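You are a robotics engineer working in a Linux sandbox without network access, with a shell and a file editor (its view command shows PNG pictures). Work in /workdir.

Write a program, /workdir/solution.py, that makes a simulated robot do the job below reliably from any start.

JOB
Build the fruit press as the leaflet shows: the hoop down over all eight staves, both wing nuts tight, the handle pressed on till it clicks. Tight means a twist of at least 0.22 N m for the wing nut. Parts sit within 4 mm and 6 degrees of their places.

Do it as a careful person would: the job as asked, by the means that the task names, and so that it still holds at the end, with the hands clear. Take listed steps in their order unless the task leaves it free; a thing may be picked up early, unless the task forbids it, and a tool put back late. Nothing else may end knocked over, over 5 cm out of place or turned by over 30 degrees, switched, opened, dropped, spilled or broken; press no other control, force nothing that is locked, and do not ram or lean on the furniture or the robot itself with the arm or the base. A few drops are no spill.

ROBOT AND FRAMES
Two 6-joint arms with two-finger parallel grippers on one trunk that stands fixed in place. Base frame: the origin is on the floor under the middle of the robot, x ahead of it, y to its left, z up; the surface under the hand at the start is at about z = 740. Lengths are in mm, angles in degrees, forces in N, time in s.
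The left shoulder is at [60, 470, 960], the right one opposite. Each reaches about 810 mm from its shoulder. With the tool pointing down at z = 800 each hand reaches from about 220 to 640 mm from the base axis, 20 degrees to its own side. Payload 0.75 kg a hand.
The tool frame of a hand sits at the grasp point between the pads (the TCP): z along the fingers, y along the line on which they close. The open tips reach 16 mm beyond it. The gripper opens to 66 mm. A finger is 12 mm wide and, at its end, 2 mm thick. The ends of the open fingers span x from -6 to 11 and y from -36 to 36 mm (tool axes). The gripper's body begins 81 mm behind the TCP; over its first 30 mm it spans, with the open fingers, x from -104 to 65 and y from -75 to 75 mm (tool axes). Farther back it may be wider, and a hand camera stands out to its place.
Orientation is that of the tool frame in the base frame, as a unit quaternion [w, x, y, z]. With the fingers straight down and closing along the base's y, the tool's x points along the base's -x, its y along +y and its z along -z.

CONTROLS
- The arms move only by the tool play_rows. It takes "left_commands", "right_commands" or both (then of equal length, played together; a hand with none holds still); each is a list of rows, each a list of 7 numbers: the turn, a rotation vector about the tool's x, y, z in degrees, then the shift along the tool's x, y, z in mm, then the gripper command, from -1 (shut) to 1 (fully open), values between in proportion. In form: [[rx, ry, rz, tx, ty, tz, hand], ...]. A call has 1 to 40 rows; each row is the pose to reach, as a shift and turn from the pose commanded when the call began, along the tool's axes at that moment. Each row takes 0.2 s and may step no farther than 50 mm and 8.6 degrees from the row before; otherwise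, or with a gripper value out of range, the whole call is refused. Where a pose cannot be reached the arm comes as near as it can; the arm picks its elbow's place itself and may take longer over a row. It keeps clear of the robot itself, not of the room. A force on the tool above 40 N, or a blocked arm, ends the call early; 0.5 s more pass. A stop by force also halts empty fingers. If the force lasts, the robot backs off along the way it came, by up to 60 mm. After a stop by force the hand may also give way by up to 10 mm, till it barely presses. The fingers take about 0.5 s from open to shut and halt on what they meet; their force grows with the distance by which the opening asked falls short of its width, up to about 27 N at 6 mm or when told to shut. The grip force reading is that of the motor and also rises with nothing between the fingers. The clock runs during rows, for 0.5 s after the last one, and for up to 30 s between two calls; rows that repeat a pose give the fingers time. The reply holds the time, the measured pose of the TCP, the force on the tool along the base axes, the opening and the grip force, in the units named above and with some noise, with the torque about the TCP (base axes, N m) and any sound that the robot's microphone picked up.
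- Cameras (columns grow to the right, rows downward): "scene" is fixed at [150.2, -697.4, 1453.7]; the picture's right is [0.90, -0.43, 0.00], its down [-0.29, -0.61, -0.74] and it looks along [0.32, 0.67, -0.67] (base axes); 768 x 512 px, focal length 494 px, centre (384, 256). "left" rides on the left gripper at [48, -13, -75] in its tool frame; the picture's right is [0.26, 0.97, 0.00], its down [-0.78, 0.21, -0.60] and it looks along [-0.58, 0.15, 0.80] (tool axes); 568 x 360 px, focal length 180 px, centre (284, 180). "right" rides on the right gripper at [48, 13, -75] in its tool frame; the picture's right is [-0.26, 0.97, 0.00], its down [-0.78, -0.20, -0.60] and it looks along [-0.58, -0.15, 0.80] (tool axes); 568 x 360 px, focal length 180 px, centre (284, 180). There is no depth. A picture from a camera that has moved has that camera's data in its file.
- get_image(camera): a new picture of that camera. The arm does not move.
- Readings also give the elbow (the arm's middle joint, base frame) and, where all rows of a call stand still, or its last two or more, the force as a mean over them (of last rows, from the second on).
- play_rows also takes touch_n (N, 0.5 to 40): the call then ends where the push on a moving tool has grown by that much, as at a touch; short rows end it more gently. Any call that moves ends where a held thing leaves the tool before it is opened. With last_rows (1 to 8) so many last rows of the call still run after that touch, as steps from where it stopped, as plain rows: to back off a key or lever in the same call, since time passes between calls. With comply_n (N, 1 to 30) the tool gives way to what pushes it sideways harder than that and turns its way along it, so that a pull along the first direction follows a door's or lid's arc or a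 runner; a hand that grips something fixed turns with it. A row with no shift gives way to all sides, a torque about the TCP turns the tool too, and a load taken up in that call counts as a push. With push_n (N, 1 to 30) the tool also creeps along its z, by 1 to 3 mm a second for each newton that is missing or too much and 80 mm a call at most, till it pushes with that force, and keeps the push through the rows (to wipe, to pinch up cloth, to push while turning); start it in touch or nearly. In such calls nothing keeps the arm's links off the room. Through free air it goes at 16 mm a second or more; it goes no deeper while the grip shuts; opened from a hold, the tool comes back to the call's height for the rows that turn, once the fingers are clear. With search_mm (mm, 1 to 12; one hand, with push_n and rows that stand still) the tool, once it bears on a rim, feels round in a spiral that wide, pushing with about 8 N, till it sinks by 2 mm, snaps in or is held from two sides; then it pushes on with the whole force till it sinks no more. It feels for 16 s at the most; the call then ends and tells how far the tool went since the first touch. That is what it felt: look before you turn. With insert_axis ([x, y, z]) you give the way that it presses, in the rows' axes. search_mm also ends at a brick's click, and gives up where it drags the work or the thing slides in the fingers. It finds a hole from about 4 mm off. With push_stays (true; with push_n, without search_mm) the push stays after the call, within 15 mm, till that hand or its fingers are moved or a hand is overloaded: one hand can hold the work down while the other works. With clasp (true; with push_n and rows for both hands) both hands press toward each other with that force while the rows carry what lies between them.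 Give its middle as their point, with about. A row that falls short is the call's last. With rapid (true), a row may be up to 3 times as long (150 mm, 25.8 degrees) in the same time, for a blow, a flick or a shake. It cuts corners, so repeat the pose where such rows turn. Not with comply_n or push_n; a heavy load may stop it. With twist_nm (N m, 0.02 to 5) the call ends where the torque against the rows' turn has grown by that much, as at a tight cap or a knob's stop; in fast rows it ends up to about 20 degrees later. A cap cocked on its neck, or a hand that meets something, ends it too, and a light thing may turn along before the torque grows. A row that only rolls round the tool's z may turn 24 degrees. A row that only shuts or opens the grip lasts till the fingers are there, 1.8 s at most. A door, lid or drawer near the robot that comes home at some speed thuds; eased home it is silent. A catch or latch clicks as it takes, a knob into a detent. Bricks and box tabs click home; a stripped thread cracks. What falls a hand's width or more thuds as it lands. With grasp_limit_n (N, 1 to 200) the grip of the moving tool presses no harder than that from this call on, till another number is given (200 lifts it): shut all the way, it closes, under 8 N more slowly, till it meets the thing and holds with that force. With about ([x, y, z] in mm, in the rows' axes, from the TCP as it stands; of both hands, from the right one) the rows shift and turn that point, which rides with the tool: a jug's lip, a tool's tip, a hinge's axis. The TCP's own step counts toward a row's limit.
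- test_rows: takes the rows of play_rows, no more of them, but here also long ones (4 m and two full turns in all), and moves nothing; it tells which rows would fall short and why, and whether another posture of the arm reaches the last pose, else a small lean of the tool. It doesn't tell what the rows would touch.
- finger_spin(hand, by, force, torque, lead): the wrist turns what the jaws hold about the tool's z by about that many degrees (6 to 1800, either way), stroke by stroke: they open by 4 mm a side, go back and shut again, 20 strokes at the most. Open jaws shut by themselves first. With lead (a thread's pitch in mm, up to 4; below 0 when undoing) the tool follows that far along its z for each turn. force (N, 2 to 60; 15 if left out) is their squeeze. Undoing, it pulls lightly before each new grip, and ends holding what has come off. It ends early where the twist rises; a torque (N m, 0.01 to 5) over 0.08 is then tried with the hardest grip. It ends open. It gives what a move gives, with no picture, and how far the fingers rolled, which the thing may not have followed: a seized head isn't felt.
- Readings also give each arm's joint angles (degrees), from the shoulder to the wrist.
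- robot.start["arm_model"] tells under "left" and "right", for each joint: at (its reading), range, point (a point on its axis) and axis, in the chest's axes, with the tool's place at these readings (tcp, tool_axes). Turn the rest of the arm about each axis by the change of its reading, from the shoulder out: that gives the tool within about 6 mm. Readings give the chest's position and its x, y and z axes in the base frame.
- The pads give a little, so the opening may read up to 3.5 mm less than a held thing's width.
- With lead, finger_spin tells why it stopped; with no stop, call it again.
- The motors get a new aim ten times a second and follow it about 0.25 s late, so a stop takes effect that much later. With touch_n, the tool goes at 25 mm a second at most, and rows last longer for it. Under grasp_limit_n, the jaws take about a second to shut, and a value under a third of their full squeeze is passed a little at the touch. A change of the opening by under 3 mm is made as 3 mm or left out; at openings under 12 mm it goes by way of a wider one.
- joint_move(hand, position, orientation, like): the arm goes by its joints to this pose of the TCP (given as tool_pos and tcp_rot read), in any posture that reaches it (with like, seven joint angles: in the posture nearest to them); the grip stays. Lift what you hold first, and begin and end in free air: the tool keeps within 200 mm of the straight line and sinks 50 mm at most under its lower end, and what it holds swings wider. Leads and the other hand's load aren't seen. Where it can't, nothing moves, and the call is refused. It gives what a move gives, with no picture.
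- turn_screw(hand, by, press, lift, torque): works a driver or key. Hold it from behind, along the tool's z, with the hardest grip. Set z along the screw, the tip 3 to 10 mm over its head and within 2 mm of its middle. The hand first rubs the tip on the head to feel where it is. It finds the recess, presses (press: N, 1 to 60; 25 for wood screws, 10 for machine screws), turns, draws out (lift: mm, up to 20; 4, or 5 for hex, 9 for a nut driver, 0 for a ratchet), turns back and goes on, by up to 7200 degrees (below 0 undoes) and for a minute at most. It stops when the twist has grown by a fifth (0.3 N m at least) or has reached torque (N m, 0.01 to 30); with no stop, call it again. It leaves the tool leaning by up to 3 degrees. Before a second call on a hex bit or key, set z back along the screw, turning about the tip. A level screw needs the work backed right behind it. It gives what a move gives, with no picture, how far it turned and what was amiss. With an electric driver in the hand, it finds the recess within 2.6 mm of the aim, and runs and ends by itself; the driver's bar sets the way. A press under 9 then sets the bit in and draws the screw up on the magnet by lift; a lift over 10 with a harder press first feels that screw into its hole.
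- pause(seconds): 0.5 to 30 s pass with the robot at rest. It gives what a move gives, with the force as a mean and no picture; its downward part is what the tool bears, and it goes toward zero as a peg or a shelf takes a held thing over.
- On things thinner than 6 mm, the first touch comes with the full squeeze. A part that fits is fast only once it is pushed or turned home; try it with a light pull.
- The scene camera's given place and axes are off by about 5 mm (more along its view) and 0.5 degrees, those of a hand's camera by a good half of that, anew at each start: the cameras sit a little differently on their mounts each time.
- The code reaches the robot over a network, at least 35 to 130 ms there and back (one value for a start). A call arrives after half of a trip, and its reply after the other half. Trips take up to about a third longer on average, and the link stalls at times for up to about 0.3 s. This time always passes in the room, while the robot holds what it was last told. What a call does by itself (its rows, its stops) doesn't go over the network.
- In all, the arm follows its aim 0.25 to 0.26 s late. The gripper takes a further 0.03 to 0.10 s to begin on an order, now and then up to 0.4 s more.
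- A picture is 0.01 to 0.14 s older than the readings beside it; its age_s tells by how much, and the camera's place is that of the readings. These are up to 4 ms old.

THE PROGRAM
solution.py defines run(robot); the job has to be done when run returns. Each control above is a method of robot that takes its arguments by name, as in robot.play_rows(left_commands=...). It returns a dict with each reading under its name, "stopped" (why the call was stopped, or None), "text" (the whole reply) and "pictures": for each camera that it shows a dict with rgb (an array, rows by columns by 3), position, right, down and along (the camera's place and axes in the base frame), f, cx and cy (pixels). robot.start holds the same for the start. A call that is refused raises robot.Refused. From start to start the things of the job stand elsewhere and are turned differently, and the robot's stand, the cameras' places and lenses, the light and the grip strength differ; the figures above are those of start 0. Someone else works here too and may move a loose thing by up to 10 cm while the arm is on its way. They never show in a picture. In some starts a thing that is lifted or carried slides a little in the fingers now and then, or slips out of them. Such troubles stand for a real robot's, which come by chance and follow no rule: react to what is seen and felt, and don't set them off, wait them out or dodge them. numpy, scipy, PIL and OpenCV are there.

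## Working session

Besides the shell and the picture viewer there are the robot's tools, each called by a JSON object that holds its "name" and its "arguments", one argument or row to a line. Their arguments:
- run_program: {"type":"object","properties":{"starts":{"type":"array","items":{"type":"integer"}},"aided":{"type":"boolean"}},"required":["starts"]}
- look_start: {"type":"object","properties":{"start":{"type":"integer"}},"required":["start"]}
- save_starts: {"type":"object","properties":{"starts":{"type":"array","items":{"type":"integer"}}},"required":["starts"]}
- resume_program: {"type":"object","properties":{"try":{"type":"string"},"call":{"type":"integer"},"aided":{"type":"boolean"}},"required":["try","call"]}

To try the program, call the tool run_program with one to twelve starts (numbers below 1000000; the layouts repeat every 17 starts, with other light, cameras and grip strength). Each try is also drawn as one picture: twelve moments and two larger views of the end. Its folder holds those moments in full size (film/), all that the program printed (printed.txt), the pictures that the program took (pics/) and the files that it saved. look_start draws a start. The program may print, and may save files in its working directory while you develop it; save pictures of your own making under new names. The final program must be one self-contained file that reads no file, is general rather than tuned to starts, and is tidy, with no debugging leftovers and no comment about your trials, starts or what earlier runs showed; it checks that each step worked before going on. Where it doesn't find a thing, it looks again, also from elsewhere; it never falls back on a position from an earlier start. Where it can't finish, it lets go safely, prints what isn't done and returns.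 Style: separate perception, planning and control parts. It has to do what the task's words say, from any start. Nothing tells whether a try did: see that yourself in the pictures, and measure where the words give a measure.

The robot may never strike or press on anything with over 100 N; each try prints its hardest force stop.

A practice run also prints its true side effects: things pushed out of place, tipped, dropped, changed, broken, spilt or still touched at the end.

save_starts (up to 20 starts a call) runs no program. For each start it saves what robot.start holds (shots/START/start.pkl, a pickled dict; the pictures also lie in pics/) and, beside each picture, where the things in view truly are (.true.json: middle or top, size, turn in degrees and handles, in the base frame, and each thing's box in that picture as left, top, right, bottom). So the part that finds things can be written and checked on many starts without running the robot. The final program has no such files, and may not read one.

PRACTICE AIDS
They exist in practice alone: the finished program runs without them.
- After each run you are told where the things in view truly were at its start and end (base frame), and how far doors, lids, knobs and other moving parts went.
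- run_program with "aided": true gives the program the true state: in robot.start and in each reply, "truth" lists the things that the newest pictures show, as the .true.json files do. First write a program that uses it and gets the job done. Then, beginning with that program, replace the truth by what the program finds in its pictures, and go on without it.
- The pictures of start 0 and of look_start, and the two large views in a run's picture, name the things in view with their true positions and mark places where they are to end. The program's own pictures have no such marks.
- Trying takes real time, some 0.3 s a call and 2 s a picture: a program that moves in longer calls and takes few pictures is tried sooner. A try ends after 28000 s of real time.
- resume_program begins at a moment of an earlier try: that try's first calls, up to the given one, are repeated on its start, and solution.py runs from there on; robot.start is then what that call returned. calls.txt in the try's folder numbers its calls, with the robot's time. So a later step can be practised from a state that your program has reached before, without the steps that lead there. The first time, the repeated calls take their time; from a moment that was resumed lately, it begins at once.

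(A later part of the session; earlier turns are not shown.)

```bash
cd /workdir && cat src/h_control.py
```

```text
# =============================================================================
# Control: the arms, the grippers and the cameras
# =============================================================================

class Trouble(Exception):
    """A step did not go as it should."""


class Stopped(Trouble):
    """A move ended early."""


class Misplaced(Trouble):
    """A thing does not lie as the plan took it to."""


class Unfinished(Exception):
    """The job cannot be carried on."""


class OutOfReach(Unfinished):
    """No hand can bring a thing where it should go."""


def tool_of(reply, hand):
    w, x, y, z = reply[hand + "_tcp_rot"]
    return pose(Rotation.from_quat([x, y, z, w]).as_matrix(), reply[hand + "_tool_pos"])


def true_tool(hand, joints, errors):
    """Where the tool is at these readings, given the errors of the joints, the stand and the tool."""
    return shift(*errors[6:9]) @ forward(hand, joints + errors[:6]) @ shift(*errors[9:])


def lag_of(joints, way):
    """How far the aims lead the joints by weight and friction when these move up (1) or down (-1)."""
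    load = 0.0025 * (1.2 * UPPER_ARM * math.sin(math.radians(joints[1] + CRANK))
                     + 0.7 * FOREARM * math.sin(math.radians(joints[1] + joints[2])))
    return np.array([0, -0.3 - load, -0.35, 0, -0.15, 0]) + way * np.array([0.12, 0.85 * max(load - 0.3, 0.1), 0.25, 0, 0, 0.1])


class Arm:
    """One arm.  Poses are true ones, as far as the errors of its readings are known."""

    def __init__(self, robot, hand):
        self.robot, self.hand = robot, hand
        self.errors, self.trim, self.way = np.zeros(12), np.zeros(6), np.zeros(6)
        self.read(robot.start)
        self.aim = self.wanted = self.joints
        self.opening, self.load, self.adrift, self.heard = 66.0, None, False, ""
        self.grasp = self.held = self.mount = self.given_mount = None

    @property
    def tool(self):
        return true_tool(self.hand, self.joints, self.errors)

    @property
    def solid(self):
        """The gripper with what it holds."""
        blocks = gripper_blocks(self.hand, self.gap if self.load else self.opening)
        return Solid(blocks + [(placed(self.held, block), 0.0) for block in (self.load.shape.boxes if self.load else ())])

    @property
    def rolled(self):
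        """The aim of the last joint, counted about the tool's z."""
        return SENSE[self.hand] * self.aim[5]

    @property
    def touching(self):
        return self.force[2] > 7.5

    @property
    def gave_way(self):
        """Whether the arm is far from its aim and yet does not strain toward it: the robot has dropped the aim."""
        lag = norm((forward(self.hand, self.aim - lag_of(self.aim, 0)) - forward(self.hand, self.joints))[:3, 3])
        return lag > 35 and norm(self.force) < 0.2 * (lag - 15)

    def joints_for(self, tool):
        return inverse(self.hand, shift(*-self.errors[6:9]) @ tool @ shift(*-self.errors[9:])) - self.errors[:6]

    def lead_for(self, force):
        """How far the aims have to lead the joints for the fingertips to push with this force."""
        return jacobian(self.hand, self.joints, FINGERTIP)[:3].T @ force / STIFFNESS

    def read(self, reply):
        self.reply, self.joints = reply, inverse(self.hand, tool_of(reply, self.hand))
        self.gap = max(reply[self.hand + "_finger_gap"], 0.0)
        self.force = np.array(reply[self.hand + "_contact_force"])
        self.torque = reply[self.hand + "_wrist_torque"][2]

    def call(self, name, **arguments):
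        try:
            self.read(getattr(self.robot, name)(**arguments))
        except self.robot.Refused as refusal:
            raise Trouble(f"{name} was refused: {refusal}") from refusal
        self.heard += str(self.reply.get("heard", ""))
        return self.reply

    def jump(self, joints):
        """Goes to a posture by the robot's own joint move, after which its aim is known exactly."""
        tool = forward(self.hand, joints)
        x, y, z, w = Rotation.from_matrix(tool[:3, :3]).as_quat().tolist()
        self.call("joint_move", hand=self.hand, position=tool[:3, 3].tolist(), orientation=[w, x, y, z],
                  like=list(self.reply[self.hand + "_joint angles"]))
        self.aim, self.wanted, self.trim, self.adrift = joints, self.joints, np.zeros(6), False

    def play(self, aims, **options):
        """Runs through the aims, one a row."""
        while aims:
            start, rows = inv(forward(self.hand, self.aim)), []
            for aim in aims[:40]:
                change = twist(start @ forward(self.hand, aim))
                if rows and norm(change[3:]) > 172:
                    break
                rows.append([*change[3:].tolist(), *change[:3].tolist(), self.opening / 33.0 - 1])
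            reply = self.call("play_rows", **{self.hand + "_commands": rows}, **options)
            self.aim, aims = aims[len(rows) - 1], aims[len(rows):]
            if reply["stopped"] or "out of reach" in reply["text"] or self.gave_way:
                self.aim, self.wanted, self.trim, self.adrift = self.joints, self.joints, np.zeros(6), True
                raise Stopped(reply["stopped"] or "the arm fell short of a pose")

    def follow(self, postures, stride=36.0, **options):
        """Runs through the postures on straight lines of the joints."""
        aims, last = [], self.aim
        for posture in np.clip(postures, *AIM_RANGE.T):
            for count in itertools.count(1):
                leg = [last + (posture - last) * k / count for k in range(count + 1)]
                tools = [forward(self.hand, joints) for joints in leg]
                steps = np.array([twist(inv(a) @ b) for a, b in zip(tools, tools[1:])])
                if norm(steps[:, :3], axis=1).max() < stride and norm(steps[:, 3:], axis=1).max() < 8.2:
                    break
            aims, last = aims + leg[1:], posture
        self.play(aims, **options)

    def glide(self, postures):
        """Runs through postures at speed."""
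        self.trim = 0.5 * self.trim
        legs = zip([self.joints] + postures, postures)
        self.follow([end + self.trim + lag_of(end, np.sign(end - start)) for start, end in legs])
        self.way = np.sign(postures[-1] - ([self.joints] + postures)[-2])
        self.wanted = postures[-1]
        self.trim += 0.4 * (self.wanted - self.joints)

    def step(self, target, gain=0.6, stride=12.0, **options):
        """Goes straight to a pose; the aim leads by the joints' friction and by what they have lagged so far."""
        start = true_tool(self.hand, self.wanted, self.errors)
        count = int(norm(target[:3, 3] - start[:3, 3]) / 25) + 1
        line = [self.joints_for(between(start, target, k / count)) for k in range(count + 1)]
        way = np.where(np.abs(line[-1] - self.joints) > 0.12, np.sign(line[-1] - self.joints), self.way)
        line = line if (way != self.way)[:3].any() and norm(target[:3, 3] - start[:3, 3]) > 6 else line[1:]
        self.follow([joints + self.trim + lag_of(joints, way) for joints in line], stride, **options)
        self.wanted, self.way = line[-1], way
        self.trim = np.clip(self.trim + gain * (self.wanted - self.joints), -MOST_TRIM, MOST_TRIM)

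    def haul(self, target, force):
        """Goes slowly to a pose against a force.  The aim must not lead too far, or the arm counts as blocked."""
        inward = unit((SHOULDER[self.hand] - target[:3, 3]) * (1, 1, 0))
        across = np.cross(UP, inward) * (force @ np.cross(UP, inward))
        self.wanted = self.joints_for(target)
        for share in np.linspace(0, 1, 11):
            aim = self.wanted + self.lead_for(force - share * across) + lag_of(self.wanted, np.array([0, 1, 0, 0, 0, 0]))
            if norm((forward(self.hand, aim) - forward(self.hand, self.joints))[:3, 3]) < MOST_LAG:
                break
        self.follow([aim], stride=5)

    def miss(self, target, points=(FINGERTIP,)):
        """How far the worst of some points of the tool is from its place."""
        return max(apply(self.tool, points) - apply(target, points), key=norm)

    def settle(self, target, points=(FINGERTIP,), across=1.0, upward=2.0, tries=5):
        """Steps to a pose till some points of the tool are as near to their places as asked, or it touches."""
        for _ in range(tries):
            self.step(target)
            miss = self.miss(target, points)
            if self.touching or norm(miss[:2]) < across and abs(miss[2]) < upward:
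                break
        if norm(miss) > 18:
            self.adrift = True
            raise Trouble("the hand does not get to its place")

    def probe(self, start, target):
        """Goes from one pose to another by small steps, or till it touches."""
        count = int(norm((target - start)[:3, 3]) / 3.6) + 1
        for k in range(count):
            self.step(between(start, target, (k + 1) / count), gain=0.5)
            if self.touching:
                break

    def ease(self):
        """Aims where the arm is, so that it neither creeps nor presses."""
        self.wanted, self.trim, self.way = self.joints, np.zeros(6), np.zeros(6)
        self.follow([self.joints + lag_of(self.joints, self.way)])

    def grip(self, opening, **options):
        self.opening = float(np.clip(opening, 0, 66))
        self.play([self.aim] * 2, **options)
        return self.gap

    def roll(self, angle, stride, **options):
        """Turns the last joint alone."""
        count = math.ceil(abs(angle - self.rolled) / stride)
        self.play([np.r_[self.aim[:5], last] for last in np.linspace(self.aim[5], SENSE[self.hand] * angle, count + 1)[1:]],
                  **options)
        self.wanted = np.r_[self.wanted[:5], self.aim[5]]

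    def lift(self, height):
        tool = self.tool
        for step in (8, 18):
            self.step(shift(z=step) @ tool, stride=6)
        self.settle(shift(z=height) @ tool, across=8, upward=5, tries=3)

    def lower(self, tool, depth, points):
        """Goes down from a pose till it is that much lower, or firmly meets something."""
        for height in np.linspace(0, -depth, int(depth / 3.6) + 2)[1:]:
            target = shift(z=height) @ tool
            self.step(target, gain=0.5)
            if self.force[2] > 13 or self.miss(target, points)[2] > 6:
                return
        if self.miss(target, points)[2] > 2:
            self.step(target, gain=0.5)

    def release(self, opening):
        """Opens the fingers and draws them straight back."""
        self.ease()
        self.grip(opening)
        self.load, tool = None, self.tool
        self.step(tool @ shift(z=-22))
        self.step(tool @ shift(z=-55), stride=30)

    def withdraw(self):
        """Gets a little clear of the work: upward with a load, backward without."""
        self.ease()
        for length in (40, 20):
            tool = shift(z=length) @ self.tool if self.load else self.tool @ shift(z=-length)
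            if reachable(self.hand, tool):
                self.step(tool)
                break
        self.regain()

    def regain(self):
        """After a stop the robot's aim is known only roughly; in free air this makes it exact again."""
        if self.adrift:
            self.jump(self.joints + lag_of(self.joints, 0))

    def look(self):
        reply = self.robot.get_image(camera=self.hand)
        picture, self.heard = reply["pictures"][self.hand], self.heard + str(reply.get("heard", ""))
        self.joints = inverse(self.hand, camera_of(picture) @ inv(self.given_mount))
        view = View(picture, self.tool @ self.mount, self.tool, self.gap)
        view.hand, view.joints = self.hand, self.joints
        return view

    def find_mount(self):
        """Finds where the camera truly sits, from the fingers in its first picture."""
        view, tool = View(self.robot.start["pictures"][self.hand]), tool_of(self.robot.start, self.hand)
        self.given_mount = inv(tool) @ view.camera
        fit = Fit([view], jaws_shape(self.gap), tool, spread(tool, (2.5, 2.5, 4), 0.3, view.camera),
                  blurs=(10, 7, 5, 3, 2, 1, 1))
        self.mount = inv(fit.place) @ view.camera
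        return fit.support


STIFFNESS = np.array([1.35, 3.5, 2.8, 0.6, 0.8, 0.3])
AIM_RANGE = np.array([[-70, 110], [-75, 69.7], [CRANK + 6, 170], [-130, 130], [5, 125.5], [-174, 174]])
MOST_LAG = 74.0
MOST_TRIM = np.array([1.2, 2.2, 2.2, 2.5, 2.0, 2.0])
```

```bash
cd /workdir && cat src/i_hands.py
```

```text
class Hands:
    """Takes and leaves things with either arm, and keeps track of where they are."""

    def __init__(self, robot):
        self.arms = {hand: Arm(robot, hand) for hand in HANDS}
        self.things, self.front = [], 270.0

    def all(self, name):
        return [thing for thing in self.things if thing.name == name]

    def others(self, *things):
        return [item for item in self.things if item not in things]

    def riders(self, thing):
        """All that sits on a thing."""
        return [rider for item in self.things if item.seat is thing for rider in [item, *self.riders(item)]]

    def relocate(self, thing, place, doubt):
        change = place @ inv(thing.place)
        for item in [thing, *self.riders(thing)]:
            item.place = change @ item.place
        thing.doubt = doubt

    @staticmethod
    def lose(thing):
        """Notes that a thing has to be looked for, and all that it sits on."""
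        while thing:
            thing.lost, thing = True, thing.seat

    def observe(self, view, thing, arm, **doubts):
        """Corrects a thing's place from a view, if that shows it; to bear out its place takes less than to move it."""
        others = nearby(thing, self.others(arm.load))
        fit, rest = track_resting(view, thing, others, **doubts)
        if not fit.shows(thing.kind.faint):
            wider = track_resting(view, thing, others, shifts=6.0, turns=1.0)
            fit, rest = wider if wider[0].shows(thing.kind.faint + 0.12) else (fit, rest)
        moved = norm(apply(fit.place, thing.shape.centre) - thing.centre) > 3 or thing.doubt > 2
        shown = fit.shows(thing.kind.faint if moved else 0.3)
        if shown:
            thing.rest = rest
            self.relocate(thing, fit.place, 1.5)
        return shown

    def park(self, arm):
        if norm(twist(inv(arm.tool) @ parked(arm.hand))) > 40:
            self.go(arm, parked(arm.hand))

    def travel(self, arm, target):
        self.park(self.arms[other(arm.hand)])
        self.go(arm, target)

    def go(self, arm, target):
        arm.regain()
        start, goal, cloud = inverse(arm.hand, arm.tool), inverse(arm.hand, target), cloud_of(self.others(arm.load))
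        for widening in (0.12, 0.04, 0.0):
            route = plan_route(arm.hand, start, goal, arm.solid, cloud, widening)
            if route:
                return arm.glide([arm.joints_for(forward(arm.hand, joints)) for joints in route])
        raise Trouble("there is no clear way")

    def views_from(self, hand, tools):
        for tool in tools:
            self.travel(self.arms[hand], tool)
            if self.arms[hand].opening < 66 and not self.arms[hand].load:
                self.arms[hand].grip(66)
            yield self.arms[hand].look()

    def survey(self):
        return [view for hand in HANDS for view in self.views_from(hand, survey_poses(hand))]

    def views_round(self, hand, spot):
        return self.views_from(hand, lookouts(hand, spot, cloud_of(self.others(self.arms[hand].load))))

    def search(self, kind, known, spot, views, hunch=None):
        """Looks for a part near a spot, then all over the table; a hunch is a weak sighting that counts only then."""
        for hand in sorted(HANDS, key=lambda hand: norm(spot - SHOULDER[hand])):
            views += self.views_round(hand, spot)
            found = views and find(kind, views, known)
            if found:
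                return found
        found = find(kind, views + self.survey(), known) or hunch
        if not found:
            raise Unfinished(f"the {kind.name} is nowhere to be seen")
        return found

    def refind(self, thing):
        """Looks for a lost thing: where it was, in the berths that it may have dropped into, and on the table."""
        spot = np.array([*thing.centre[:2], TABLE_Z + 0.6 * thing.shape.vertices[:, 2].max()])
        known, whole = self.others(thing, *self.riders(thing)), thing.laden(self.riders(thing))
        views = list(self.views_round(nearest_hand(spot), spot))
        support, found = max([(confirm(twin, views, known), twin) for twin in whole.hunches()], key=lambda pair: pair[0])
        if support < 0.55:
            found = self.search(whole.kind, known, spot, views, support > thing.kind.faint and found)
        same = min(thing.kind.symmetry, key=lambda same: norm(turn_of(inv(found.place @ same) @ thing.place)))
        self.relocate(thing, found.place @ same, 2.0 if found.seat else 5.0)
        thing.rest, thing.seat, thing.entry, thing.lost = found.rest @ same, found.seat, found.entry, False

    def approach(self, thing, stance):
        """Brings the open fingers round a thing, looking at it on the way."""
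        arm, grasp = self.arms[stance.hand], stance.grasp
        same = min(thing.kind.symmetry, key=lambda same: norm(turn_of(inv(thing.place @ same) @ stance.place)))
        thing.place, thing.rest, centre = thing.place @ same, thing.rest @ same, thing.centre

        def tool_at(back):
            place = shift(*thing.centre - centre) @ stance.place if grasp.rough else thing.place
            return place @ grasp.tool @ shift(z=-back)

        arm.opening = stance.opening
        self.travel(arm, tool_at(55))
        for back in (55, 25):
            if back < 55:
                arm.settle(tool_at(back), across=2.5, upward=5, tries=2)
            view = arm.look()
            seat_shown = not thing.seat or self.observe(view, thing.seat, arm)
            if not self.observe(view, thing, arm):
                thing.lost = True
                self.lose(None if seat_shown else thing.seat)
                raise Trouble(f"the {thing.name} is not where it was")
            change = twist(inv(stance.tool) @ tool_at(0))
            if norm(change[:3]) > 20 or norm(change[3:]) > 14:
                raise Misplaced(f"the {thing.name} lies otherwise than it seemed")
        arm.settle(tool_at(10), across=2.0, upward=4, tries=3)
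        arm.probe(tool_at(10), tool_at(0))
        if not arm.touching:
            arm.settle(tool_at(0), across=1.5, upward=1.5, tries=4)
        if norm(arm.miss(tool_at(0))) > 4.5:
            thing.doubt = 6.0
            raise Trouble(f"the fingers do not get round the {thing.name}")

    def grasp(self, thing, stance):
        arm, grasp = self.arms[stance.hand], stance.grasp
        self.approach(thing, stance)
        arm.ease()
        if arm.grip(0) < 3 or not grasp.rough and abs(arm.gap - grasp.width) > 4.5:
            thing.doubt = 8.0
            arm.release(stance.opening)
            raise Trouble(f"the fingers did not get the {thing.name}")
        offset = twist(inv(arm.tool) @ thing.place @ grasp.tool) * (grasp.give > 0.5) * (not grasp.rough)
        arm.load, arm.grasp, arm.held = thing, grasp, untwist(offset) @ inv(grasp.tool)

    def take(self, thing, stance):
        arm = self.arms[stance.hand]
        self.grasp(thing, stance)
        thing.seat, thing.entry, thing.berths = None, 0.0, [stance.berth]
        arm.lift(stance.berth.lift)

    def sight(self, arm, view, slacks):
        """Finds how the held thing sits in the fingers, as it may have slid."""
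        arm.load.place = view.tool @ arm.held
        fit = track_held(view, arm.load, arm.held, arm.grasp.give, nearby(arm.load, self.things), slacks)
        if fit.shows(0.36) and not arm.grasp.rough:
            arm.held = inv(view.tool) @ fit.place

    def inspect(self, arm, goal):
        """Looks at the held thing here, and again where it stands out well on the way to a goal."""
        view = arm.look()
        self.sight(arm, view, (1, 3))
        self.travel(arm, plain_pose(view, arm.load, arm.held, goal @ inv(arm.held), arm.solid,
                                    self.others(arm.load), self.front))
        self.sight(arm, arm.look(), (1, 3))

    def aim(self, arm, base):
        """Looks at the base that the held thing is to go on, and at that thing; tells whether the base shows."""
        view = arm.look()
        rest = copy.copy(view)
        rest.hidden = view.hidden | view.covered([(arm.load.shape, view.tool @ arm.held)], 3)
        shown = base is None or self.observe(rest, base, arm)
        self.sight(arm, view, (0.12, 1))
        return shown

    def enter(self, arm, stance, nudge):
        """Lowers the held thing till it stands or the base guides it; tells whether it got so far."""
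        berth, lips = stance.berth, arm.load.kind.lips

        def place_at(height):
            return shift(z=height) @ berth.place @ nudge @ stance.tilt

        self.inspect(arm, place_at(berth.lift))
        if norm(twist(inv(arm.tool @ arm.held) @ place_at(berth.lift))) > 15:
            self.travel(arm, place_at(berth.lift) @ inv(arm.held))
        shown = False
        for height, across in ((9, 1.5), (4, 0.9)):
            shown |= self.aim(arm, berth.base)
            arm.settle(place_at(berth.entry + height) @ inv(arm.held), apply(arm.held, lips), across, 2.5, 4)
        if not shown:
            self.lose(berth.base)
            raise Trouble(f"the {berth.base.name} is not where it was")
        if not berth.entry:
            arm.probe(place_at(4) @ inv(arm.held), place_at(-7) @ inv(arm.held))
            return True
        arm.lower(place_at(berth.entry + 4) @ inv(arm.held), berth.entry + 5, apply(arm.held, lips))
        self.aim(arm, berth.base)
        misses = apply(arm.tool @ arm.held, lips) - apply(berth.place, lips)
        return misses[:, 2].max() < max(0.55 * berth.entry, 3.2) and norm(misses[:, :2], axis=1).max() < 5

    def leave(self, stance):
        """Sets the held thing down at a berth and lets go; where it does not go in, tries again a little to one side."""
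        arm, berth = self.arms[stance.hand], stance.berth
        thing = arm.load
        thing.berths.append(berth)
        wiggles = [rot_z(way * thing.kind.wiggle) for way in (1, -1) if thing.kind.wiggle]
        for nudge in [UPRIGHT, UPRIGHT, *wiggles, *(shift(*side[:2, 0] * 1.5) for side in turns(4))]:
            if self.enter(arm, stance, nudge):
                thing.put(berth.place, berth.base, berth.entry)
                arm.release(stance.opening)
                return self.check(arm, thing)
            arm.ease()
            arm.lift(max(20, berth.lift - (arm.tool @ arm.held - berth.place)[2, 3]))
        raise Trouble(f"the {thing.name} does not go in")

    def check(self, arm, thing):
        """Makes sure by sight that a thing sits where it was left."""
        askew = []
        for view in itertools.chain([arm.look()], self.views_round(arm.hand, thing.centre)):
            if thing.seat:
                self.observe(view, thing.seat, arm)
            else:
                thing.doubt = max(thing.doubt, 4.0)
            fit, rest = track_resting(view, thing, nearby(thing, self.things), shifts=2.5, turns=2.0)
            if fit.shows(thing.kind.faint) and not thing.seat:
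                thing.rest = rest
                self.relocate(thing, fit.place, 2.0)
                return self.relocate(thing, thing.levelled(), 2.0)
            if fit.shows(thing.kind.faint) and sits_alike(thing, fit.place):
                return None
            if fit.shows(thing.kind.faint + 0.1):
                askew.append(fit)
            if len(askew) > 1:
                break
        if askew:
            thing.put(max(askew, key=lambda fit: fit.support).place, None, thing.entry)
        thing.lost = not askew
        raise Trouble(f"the {thing.name} does not sit as it should")

    def stops(self, thing):
        """Berths at which a thing may wait on its way, in groups."""
        if thing.name == "stave":
            return [group for group in pockets(*self.all("foot")) + slots(*self.all("rack"))
                    if not any(group[0].holds(stave) for stave in self.all("stave"))]
        return [group for hand in HANDS for rest in thing.kind.rests[:2]
                for group in handy_places(thing, hand, self.others(thing), self.front, rest)]

    def bring(self, thing, targets, last_holds=None):
        """Brings a thing to one of some berths, by way of stops where no one grasp serves both ends."""
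        holds = all_holds(thing.kind)
        last_holds, content, fetched = last_holds or holds, 14.0, False
        for _ in range(10):
            _, start, end = plan_transfer(thing, targets, lambda: self.stops(thing), self.others(thing),
                                          last_holds, holds, content)
            if not (end or fetched or thing.seat):
                start, end = plan_fetch(thing, self.others(thing), self.front)
            if not end:
                raise OutOfReach(f"the {thing.name} cannot be brought to its place")
            try:
                self.take(thing, start)
                self.leave(end)
                if end.berth in targets:
                    return
                content, fetched = content + 15, start.grasp.rough
            except Trouble as trouble:
                print(f"Trying again: {trouble}.")
                for costs in () if thing.lost or isinstance(trouble, Misplaced) else (holds, last_holds):
                    for hand, grasp in costs:
                        costs[hand, grasp] += (hand == start.hand) * ((grasp is start.grasp) + (grasp.name == start.grasp.name))
                self.recover()
        raise Unfinished(f"the {thing.name} could not be put in its place")

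    def set_down(self, arm):
        """Frees a hand by leaving its thing where it was taken from, or at a stop that has not been tried."""
        thing = arm.load
        thing.place = arm.tool @ arm.held
        holds = {(arm.hand, dataclasses.replace(arm.grasp, tool=inv(arm.held))): 0, (arm.hand, arm.grasp): 10}
        stops = [berth for group in self.stops(thing) for berth in group
                 if all(norm((group[0].place - tried.place)[:2, 3]) > 12 for tried in thing.berths[1:])]
        errand = Errand(thing.kind, thing.berths[:1] + stops, cloud_of(self.others(thing)), holds)
        if not errand.ends:
            raise Unfinished(f"there is no place for the {thing.name}")
        self.leave(errand.ends[0])

    def recover(self):
        """After trouble: empties the hands, draws them back, and finds what is lost."""
        for _ in range(3):
            try:
                for arm in self.arms.values():
                    if arm.load and arm.gap < 3:
                        arm.load.place, arm.load.lost, arm.load = arm.tool @ arm.held, True, None
                    if norm(arm.tool[:3, 3] - parked(arm.hand)[:3, 3]) > 40:
                        arm.withdraw()
                    if arm.load:
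                        self.set_down(arm)
                for thing in self.things:
                    if thing.lost:
                        self.refind(thing)
                return
            except Trouble as trouble:
                print(f"Trying again: {trouble}.")
        raise Unfinished("the hands could not be freed")

    def let_go(self, arm):
        """The last resort: lowers what a hand holds onto whatever lies below, and opens."""
        lowest = apply(arm.tool @ arm.held, arm.load.shape.vertices)[:, 2].min()
        arm.ease()
        arm.probe(arm.tool, shift(z=TABLE_Z - lowest - 5) @ arm.tool)
        arm.release(min(arm.gap + 20, 66))

    def draw(self, foot, stance, path):
        """Draws the foot by its rim toward the end of a path, as far as it and the hand have room."""
        arm, around = self.arms[stance.hand], cloud_of(self.others(foot))
        distances = distance_map(around)
        self.grasp(foot, stance)
        arm.load = None
        end = apply(on_table(*path[-1]) @ stance.grasp.tool, FINGERTIP)
        end[2] = apply(arm.tool, FINGERTIP)[2]
        course, pull, stalls = unit(end - apply(arm.tool, FINGERTIP)), 10.0, 0
        least_room = min(foot_room(planar(foot.place), distances) - 4, 10)
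        while stalls < 6 and foot_room(planar(foot.place), distances) > least_room:
            here, tool = apply(arm.tool, FINGERTIP), foot.levelled() @ stance.grasp.tool
            way, length = unit((end - here) * (1, 1, 0)), min((end - here) @ course, 15)
            tool = shift(*np.r_[(here + way * length)[:2], end[2]] - apply(tool, FINGERTIP)) @ tool
            if length < 4 or here[2] > end[2] + 5 or not has_room(stance, tool @ inv(stance.grasp.tool), around, 2):
                break
            try:
                arm.haul(tool, pull * way - np.clip(1.5 * (here[2] - end[2]), 0, 5) * UP)
            except Stopped:
                foot.doubt = 10.0
                break
            advance = (apply(arm.tool, FINGERTIP) - here) @ way
            pull += min(3.0 if advance < 2 else 0.3 * (0.6 * length - advance), 35 - norm(arm.force))
            stalls += advance < 2
            self.relocate(foot, arm.tool @ arm.held, 3.0)
            self.observe(arm.look(), foot, arm, turns=2.0)
            arm.held = inv(arm.tool) @ foot.place
        arm.haul(arm.tool, np.zeros(3))
        arm.release(stance.opening)
        self.check(arm, foot)

    def straddle(self, arm, nut):
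        """Turns the open hand back, then sets the half-shut fingers on either side of the nut's wings."""
        arm.grip(66)
        arm.roll(-75, 22)
        view = arm.look()
        for nut.doubt in (nut.doubt, 4.0):
            fit = track_spun(view, nut)
            if fit.shows(0.5):
                break
        nut.lost = not fit.shows(0.42)
        if nut.lost:
            raise Trouble("the nut is not on its post")
        nut.place, nut.doubt = fit.place, 0.7
        askew = wrap(heading((inv(arm.tool) @ nut.place)[:2, 0]), 180)
        if abs(askew) > 30:
            arm.roll(arm.rolled + askew, 22)
        level = swing(arm.tool[:3, 2], -UP) @ pose(arm.tool[:3, :3])
        arm.settle(shift(*nut.place[:3, 3] + 22.5 * UP) @ level, [(0, 0, 16)], across=2, upward=2, tries=6)
        arm.grip(23)

    def stroke(self, arm, frictions):
        """Turns a straddled nut by half a turn, or till it is tight; tells whether it is."""
        with contextlib.suppress(Stopped):
            arm.roll(150, 5.7, twist_nm=0.12)
            frictions.append(arm.torque)
            return False
        wanted = np.median(frictions or [0.1]) + TIGHT
        while arm.torque < wanted and arm.rolled < 165:
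            with contextlib.suppress(Stopped):
                arm.roll(arm.rolled + 1.5, 1.5)
        tight, slack = arm.torque >= wanted, arm.rolled - 14
        for _ in range(2):
            with contextlib.suppress(Stopped):
                arm.roll(slack, 3.5)
        return tight

    def screw(self, arm, nut):
        """Runs a nut down onto the head's bar and tightens it."""
        head, frictions, nut.doubt = nut.seat, [], 2.5
        for _ in range(24):
            self.straddle(arm, nut)
            if self.stroke(arm, frictions):
                break
        else:
            raise Trouble("the nut does not come tight")
        arm.grip(66)
        arm.withdraw()
        view, nut.doubt = arm.look(), 2.0
        shown, fit = self.observe(view, head, arm, shifts=2.5), track_spun(view, nut)
        nut.place = fit.place
        if shown and fit.shows(0.5) and apply(inv(head.place), nut.place[:3, 3])[2] > BAR_TOP + 3.5:
            raise Trouble("the nut is stuck above the bar")
        nut.fast = True

    def press(self, handle):
        """Presses the handle home with a fingertip on either side of its hub, harder and harder till it clicks."""
        hand, local = pressing_stance(handle)
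        arm, aside = self.arms[hand], 0.0

        def tool_at(height):
            return handle.place @ shift(aside, 0, height) @ local

        arm.opening = 40.0
        self.travel(arm, tool_at(25))
        for aside in (0, -2, 2, -4, 4):
            self.observe(arm.look(), handle.seat, arm, shifts=2.5)
            arm.settle(tool_at(12))
            self.observe(arm.look(), handle.seat, arm)
            arm.settle(tool_at(4))
            arm.probe(tool_at(4), tool_at(-4))
            touch = arm.tool
            with contextlib.suppress(Stopped):
                for force in range(3, 37, 3):
                    sunk = (touch - arm.tool)[2, 3]
                    if self.clicked or sunk > 8:
                        break
                    arm.haul(shift(z=-sunk) @ touch, -force * UP)
            arm.withdraw()
            if self.clicked:
                return
        raise Trouble("the handle has not clicked")

    @property
    def clicked(self):
        return any("snap" in arm.heard for arm in self.arms.values())


TIGHT = 0.35
```

```bash
cd /workdir && cat src/j_job.py; sed -n 1112,1165p runs/043_start51/log.txt | cut -c1-330
```

```text
# =============================================================================
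# The job's steps
# =============================================================================

class Job:
    """The steps of the leaflet, after those that bring the work within reach."""

    def __init__(self, robot):
        self.hands, self.vain_pulls = Hands(robot), []
        self.steps = [(self.find_parts, "finding the parts"), (self.lay_out_nuts, "laying out the nuts"),
                      (self.draw_foot, "drawing the foot near"), (self.fit_disc, "the strainer disc"),
                      (self.fit_staves, "the staves"), (self.fit_hoop, "the hoop"), (self.fit_head, "the head"),
                      (self.fit_nuts, "the wing nuts"), (self.fit_handle, "the handle")]

    def one(self, name):
        return self.hands.all(name)[0]

    def run(self):
        try:
            while self.steps:
                self.persist(self.steps[0][0])
                self.steps.pop(0)
            print("The press is built.")
        except Unfinished as reason:
            print(f"Stopped, because {reason}. Not done: {', '.join(name for _, name in self.steps)}.")
        for arm in self.hands.arms.values():
            try:
                if arm.load:
                    self.hands.let_go(arm)
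                self.hands.park(arm)
            except Trouble as trouble:
                print(f"The {arm.hand} hand stays where it is: {trouble}.")

    def persist(self, step):
        for _ in range(4):
            try:
                return step()
            except Trouble as trouble:
                print(f"Trying again: {trouble}.")
                self.hands.recover()
        raise Unfinished("a step failed four times")

    def find_parts(self):
        hands, middle = self.hands, np.array([480.0, 0.0, TABLE_Z + 130])
        for arm in hands.arms.values():
            arm.find_mount()
            arm.jump(inverse(arm.hand, parked(arm.hand)))
        hands.things, views = [], hands.survey()
        for doubts in ({"shifts": 5.0, "turns": 3.0}, {}):
            foot = find(KINDS["foot"], views, [], **doubts)
            errors = foot and calibrate(views, foot)
        if not errors:
            raise Trouble("the foot is not seen well enough")
        for hand in HANDS:
            hands.arms[hand].errors = errors[hand]
        hands.things, hands.front = [foot], table_front(views)
        for name in ("rack", "head", "hoop", "handle", "nut", "nut", "disc"):
            kind = KINDS[name].laden([(STAVE, slot) for slot in RACK_SLOTS if name == "rack"])
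            thing = find(kind, views, hands.things) or hands.search(kind, hands.things, middle, views)
            thing.kind = KINDS[name]
            hands.things.append(thing)
            for slot in slots(thing) if name == "rack" else ():
                hands.things.append(Thing(KINDS["stave"], slot[0].place))
                hands.things[-1].put(slot[0].place, thing, slot[0].entry)
        for thing in hands.things:
            thing.doubt = 2.0 if thing.seat else 6.0

    def put_aside(self, thing, sides, path):
        """Stands a thing off the foot's path, where one of these hands can take it; tells whether that could be done."""
        hands = self.hands
        places = [berth for hand in sides for group in handy_places(
            thing, hand, hands.others(thing), hands.front, UPRIGHT, swept(path)) for berth in group]
        try:
            hands.bring(thing, places)
        except OutOfReach:
            return False
        return True

    def lay_out_nuts(self):
        """Stands one nut up on either side, while things can still be handed across the middle of the table."""
        path = [(*spot, yaw) for y in (-60, 40) for yaw in (60, 90, 120)
                for spot in np.linspace(planar(self.one("foot").place)[:2], (STATION[0], y), 5)]
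        for hand, nut in zip(HANDS, sorted(self.hands.all("nut"), key=lambda nut: -nut.centre[1])):
            self.put_aside(nut, [hand], path)

    def draw_foot(self):
        """Draws the foot to where both its posts can be reached from above."""
        hands, foot, rack = self.hands, self.one("foot"), self.one("rack")
        fixed = [rack, *hands.all("stave")]
        for _ in range(10):
            plan = plan_draw(foot, fixed, hands.others(foot, *fixed), nearest_hand(rack.centre), hands.front,
                             self.vain_pulls)
            if not plan:
                return
            stance, path, in_the_way = plan
            for thing in in_the_way:
                sides = [nearest_hand(thing.centre)] if thing.name == "nut" else HANDS
                if not self.put_aside(thing, sides, [*path, STATION]):
                    fixed.append(thing)
            if not in_the_way:
                self.vain_pulls.append(stance)
                hands.draw(foot, stance, path)
                if norm(planar(foot.place) - path[0]) > 9:
                    self.vain_pulls.clear()

    def fit_disc(self):
        disc = self.one("disc")
        self.hands.bring(disc, berths(disc.kind, self.one("foot"), shift(z=FLOOR_Z), WALL_TOP - FLOOR_Z))

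    def fit_staves(self):
        """Fills every other pocket first, the far ones before the near ones."""
        hands, foot = self.hands, self.one("foot")
        shoulder = SHOULDER[nearest_hand(self.one("rack").centre)]
        ring = pockets(foot)
        for k in sorted(range(8), key=lambda k: (k % 2, -norm(ring[k][0].place[:3, 3] - shoulder))):
            def effort(stave):
                holds = all_holds(stave.kind)
                cost = plan_transfer(stave, ring[k], list, hands.others(stave), holds, holds, np.inf)[0]
                return min(cost, 100) - norm(stave.centre - shoulder) / 40

            if not any(ring[k][0].holds(stave) for stave in hands.all("stave")):
                loose = [stave for stave in hands.all("stave") if stave.seat is not foot]
                hands.bring(min(loose, key=effort), ring[k])

    def fit_hoop(self):
        foot = self.one("foot")
        self.hands.bring(self.one("hoop"), [Berth(foot, rot_z(22.5) @ same @ shift(z=HOOP_Z), 15) for same in turns(8)])

    def fit_head(self):
        """Holds the head so that the hand's camera sees both posts."""
        head = self.one("head")
        posts = berths(head.kind, self.one("foot"), shift(z=SHOULDER_Z - BAR_LOW), POST_TOP - SHOULDER_Z)
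        self.hands.bring(head, posts, all_holds(head.kind, lambda grasp: grasp.name == "along" and 0 <= grasp.lean <= 30))

    def fit_nuts(self):
        hands, head = self.hands, self.one("head")
        upright = [grasp for grasp in KINDS["nut"].grasps if grasp.name == "tips" and abs(grasp.lean) <= 15]
        for x in (POST_X, -POST_X):
            post = [Berth(head, shift(x, 0, POST_TOP - SHOULDER_Z + BAR_LOW - 5) @ same, 5) for same in turns(18)]
            hand = nearest_hand(post[0].place[:3, 3])
            nut = min(hands.all("nut"), key=lambda nut: (not post[0].holds(nut), nut.seat is head,
                                                         norm(nut.centre - SHOULDER[hand])))
            if not post[0].holds(nut):
                hands.bring(nut, post, {(hand, grasp): abs(grasp.lean) / 2 for grasp in upright})
            if not nut.fast:
                hands.travel(hands.arms[hand], outward(hand, nut.place[:3, 3] + 45 * UP, roll=-75))
                hands.screw(hands.arms[hand], nut)

    def fit_handle(self):
        """Prefers to hold the handle with the camera over it; from underneath it is seen end on."""
        hands, handle, head = self.hands, self.one("handle"), self.one("head")
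        if handle.seat is not head:
            for arm in hands.arms.values():
                arm.heard = ""
            holds = {hold: cost + max(hold[1].lean - 10, 0) for hold, cost in all_holds(handle.kind).items()}
            hands.bring(handle, berths(handle.kind, head, shift(z=PEG_TOP - 14), 14), holds)
        if not hands.clicked:
            hands.press(handle)


def run(robot):
    Job(robot).run()
1090   roll 66.87 65.14 T 0.39 F [-2.7  2.   0.3] z [338.6 100.5 950.2]
1091   roll 68.37 66.6 T 0.47 F [-2.9  2.1 -0.6] z [338.5 100.5 950.2]
1092    # play_rows ['stopped in row 4 (left hand): the held thing left the tool; the commanded pose is now the measured one'] {}
1093   roll 54.37 54.89 T -0.08 F [0.5 1.4 0.5] z [338.5 100.7 950.2]
1094   grip 66 65.5
1096   step to [339.8 103.3 993.4] miss [ 0.2 -0.4  7.6] F [-0.3 -0.4 -3.5] gap 65.5
1098 track head 0.7 245 moved [-0.6 -1.2  0.1] [-0.1  0.4  0.2]
1098 spun 0.69 [340.5 102.2 940.7] 110.44 [([343.0, 102.0, 950.0], -70.0, 0)]
1098 ===== STEP fit_handle
1098 checkpoint
1098 checkpoint
1098 == GRASP handle left hub -20 26 cost 3.31 open 50 [327.  182.  751.5]
1100 track handle 0.7 125 moved [-3.7  0.1  1.2] [ 0.1  0.1 -0.3]
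1101   step to [316.7 183.8 775. ] miss [-1.9  0.9 -1. ] F [-2.5  3.4  1.6] gap 49.6
1102 track handle 0.63 144 moved [0.3 0.3 0.3] [ 0.1  0.1 -0. ]
1103   step to [322.  182.8 761.3] miss [-1.4  0.8 -0.4] F [-2.8  2.5  3.8] gap 49.6
1104   step to [323.  182.5 758.1] miss [-0.2 -1.   0.1] F [-2.6  3.2  1.7] gap 49.6
1105    # play_rows ["left hand out of reach, approached as far as the arm can: row 1 (row 1: the arm would meet the robot's body; short by 3.0 mm and 0.0 degrees)"] {}
1105 !! Trying again: the arm fell short of a pose.
1107   step to [312.  182.8 797.3] miss [ 8.  -4.9  6.2] F [ 3.  -4.2 -3.1] gap 49.6
1108 checkpoint
1108 == GRASP handle left hub -20 26 cost 3.21 open 50 [323.6 182.4 753. ]
1110 track handle 0.66 128 moved [-0.1  0.  -0.3] [-0.1 -0.1  0. ]
1111   step to [316.9 184.1 775.1] miss [-3.3  0.3  0.8] F [-2.2  3.1  2. ] gap 49.6
1112   step to [316.9 184.1 775.1] miss [-0.9  0.1  0.2] F [-2.5  2.8  1.4] gap 49.6
1113 track handle 0.64 141 moved [0.1 0.  0.4] [0.1 0.1 0. ]
1114   step to [322.  182.9 761.4] miss [-0.2  0.5  1.3] F [-2.4  3.3  0.6] gap 49.6
1115   step to [323.1 182.6 758.3] miss [-0.1 -0.1  0.2] F [-2.9  3.2  2.8] gap 49.6
1116   step to [324.2 182.3 755.1] miss [-0.   0.4  1.8] F [-2.   2.7  2.9] gap 49.6
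1117    # play_rows ["left hand out of reach, approached as far as the arm can: row 1 (row 1: the arm would meet the robot's body; short by 5.0 mm and 0.0 degrees)"] {}
1117 !! Trying again: the arm fell short of a pose.
1119   step to [312.5 183.6 795.7] miss [ 7.  -7.5  5.4] F [ 1.7 -4.3 -2.8] gap 49.6
1120 checkpoint
1120 == GRASP handle left hub -20 26 cost 3.2 open 50 [323.6 182.5 753.2]
1122 track handle 0.66 127 moved [-0.6 -0.4 -0.6] [-0. -0.  0.]
1123   step to [316.4 183.8 774.9] miss [-2.4 -0.   1.8] F [-2.2  2.4  3.6] gap 49.6
1124 track handle 0.65 136 moved [0.2 0.4 0.5] [ 0.1  0.1 -0. ]
1125   step to [321.5 182.9 761.4] miss [-1.3 -0.3  0.8] F [-2.1  3.   3.9] gap 49.6
1126   step to [322.6 182.6 758.2] miss [ 0.3 -0.9  0.1] F [-2.8  3.3  2.2] gap 49.6
1127   step to [323.7 182.3 755.1] miss [-0.3 -0.7  2.1] F [-2.   2.7  2.8] gap 49.6
1128    # play_rows ["left hand out of reach, approached as far as the arm can: row 1 (row 1: the arm would meet the robot's body; short by 4.0 mm and 0.0 degrees)"] {}
1128 !! Trying again: the arm fell short of a pose.
1130   step to [311.4 183.  795.6] miss [ 6.5 -5.1  6.2] F [ 3.  -3.7 -3.2] gap 49.6
1131 checkpoint
1131 == GRASP handle left hub -30 26 cost 3.58 open 50 [323.2 182.5 753.2]
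1133 track handle 0.62 131 moved [ 0.1 -0.3 -1. ] [-0.1  0.   0.2]
1134    # play_rows ["left hand out of reach, approached as far as the arm can: row 3 (row 3: the arm would meet the robot's body; short by 8.0 mm and 0.0 degrees)"] {}
1134 !! Trying again: the arm fell short of a pose.
1136   step to [281.8 174.3 828.1] miss [ 4.4 -2.8  0.5] F [ 0.6 -2.2 -3.5] gap 49.6
1137 checkpoint
1137 == GRASP handle left hub -20 26 cost 3.22 open 50 [323.3 182.2 752.1]
1139 track handle 0.66 127 moved [0.1 0.1 0.3] [ 0.  -0.1 -0.3]
1140   step to [316.8 184.  774.7] miss [-2.   1.2  1.4] F [-2.5  3.6  3.2] gap 49.6
1141 track handle 0.64 143 moved [-0.1  0.1  0.8] [0.  0.1 0.1]
```

```bash
cd /workdir; grep -h "robot's body" runs/0[3-4]*/log.txt | cut -c1-220 | sort | uniq -c | sort -rn | head -30; grep -l "robot's body" runs/*/log.txt
```

```text
      1 72    # play_rows ["left hand out of reach, approached as far as the arm can: row 2 (row 2: the arm would meet the robot's body; short by 5.0 mm and 0.0 degrees)"] {}
      1 71    # play_rows ["left hand out of reach, approached as far as the arm can: row 2 (row 2: the arm would meet the robot's body; short by 4.0 mm and 0.0 degrees)"] {}
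      1 70    # play_rows ["left hand out of reach, approached as far as the arm can: row 2 (row 2: the arm would meet the robot's body; short by 6.0 mm and 0.0 degrees)"] {}
      1 1179    # play_rows ["left hand out of reach, approached as far as the arm can: row 3 (row 3: the arm would meet the robot's body; short by 10.0 mm and 0.0 degrees)"] {}
      1 1173    # play_rows ["left hand out of reach, approached as far as the arm can: row 3 (row 3: the arm would meet the robot's body; short by 6.0 mm and 0.0 degrees)"] {}
      1 1167    # play_rows ["left hand out of reach, approached as far as the arm can: row 1 (row 1: the arm would meet the robot's body; short by 4.0 mm and 0.0 degrees)"] {}
      1 1156    # play_rows ["left hand out of reach, approached as far as the arm can: row 3 (row 3: the arm would meet the robot's body; short by 7.0 mm and 0.0 degrees)"] {}
      1 1150    # play_rows ["left hand out of reach, approached as far as the arm can: row 3 (row 3: the arm would meet the robot's body; short by 10.0 mm and 0.0 degrees)"] {}
      1 1144    # play_rows ["left hand out of reach, approached as far as the arm can: row 1 (row 1: the arm would meet the robot's body; short by 3.0 mm and 0.0 degrees)"] {}
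      1 1134    # play_rows ["left hand out of reach, approached as far as the arm can: row 3 (row 3: the arm would meet the robot's body; short by 8.0 mm and 0.0 degrees)"] {}
      1 1128    # play_rows ["left hand out of reach, approached as far as the arm can: row 1 (row 1: the arm would meet the robot's body; short by 4.0 mm and 0.0 degrees)"] {}
      1 1117    # play_rows ["left hand out of reach, approached as far as the arm can: row 1 (row 1: the arm would meet the robot's body; short by 5.0 mm and 0.0 degrees)"] {}
      1 1105    # play_rows ["left hand out of reach, approached as far as the arm can: row 1 (row 1: the arm would meet the robot's body; short by 3.0 mm and 0.0 degrees)"] {}
runs/041_start25/log.txt
runs/042_start42/log.txt
runs/043_start51/log.txt
runs/043_start59/log.txt
```

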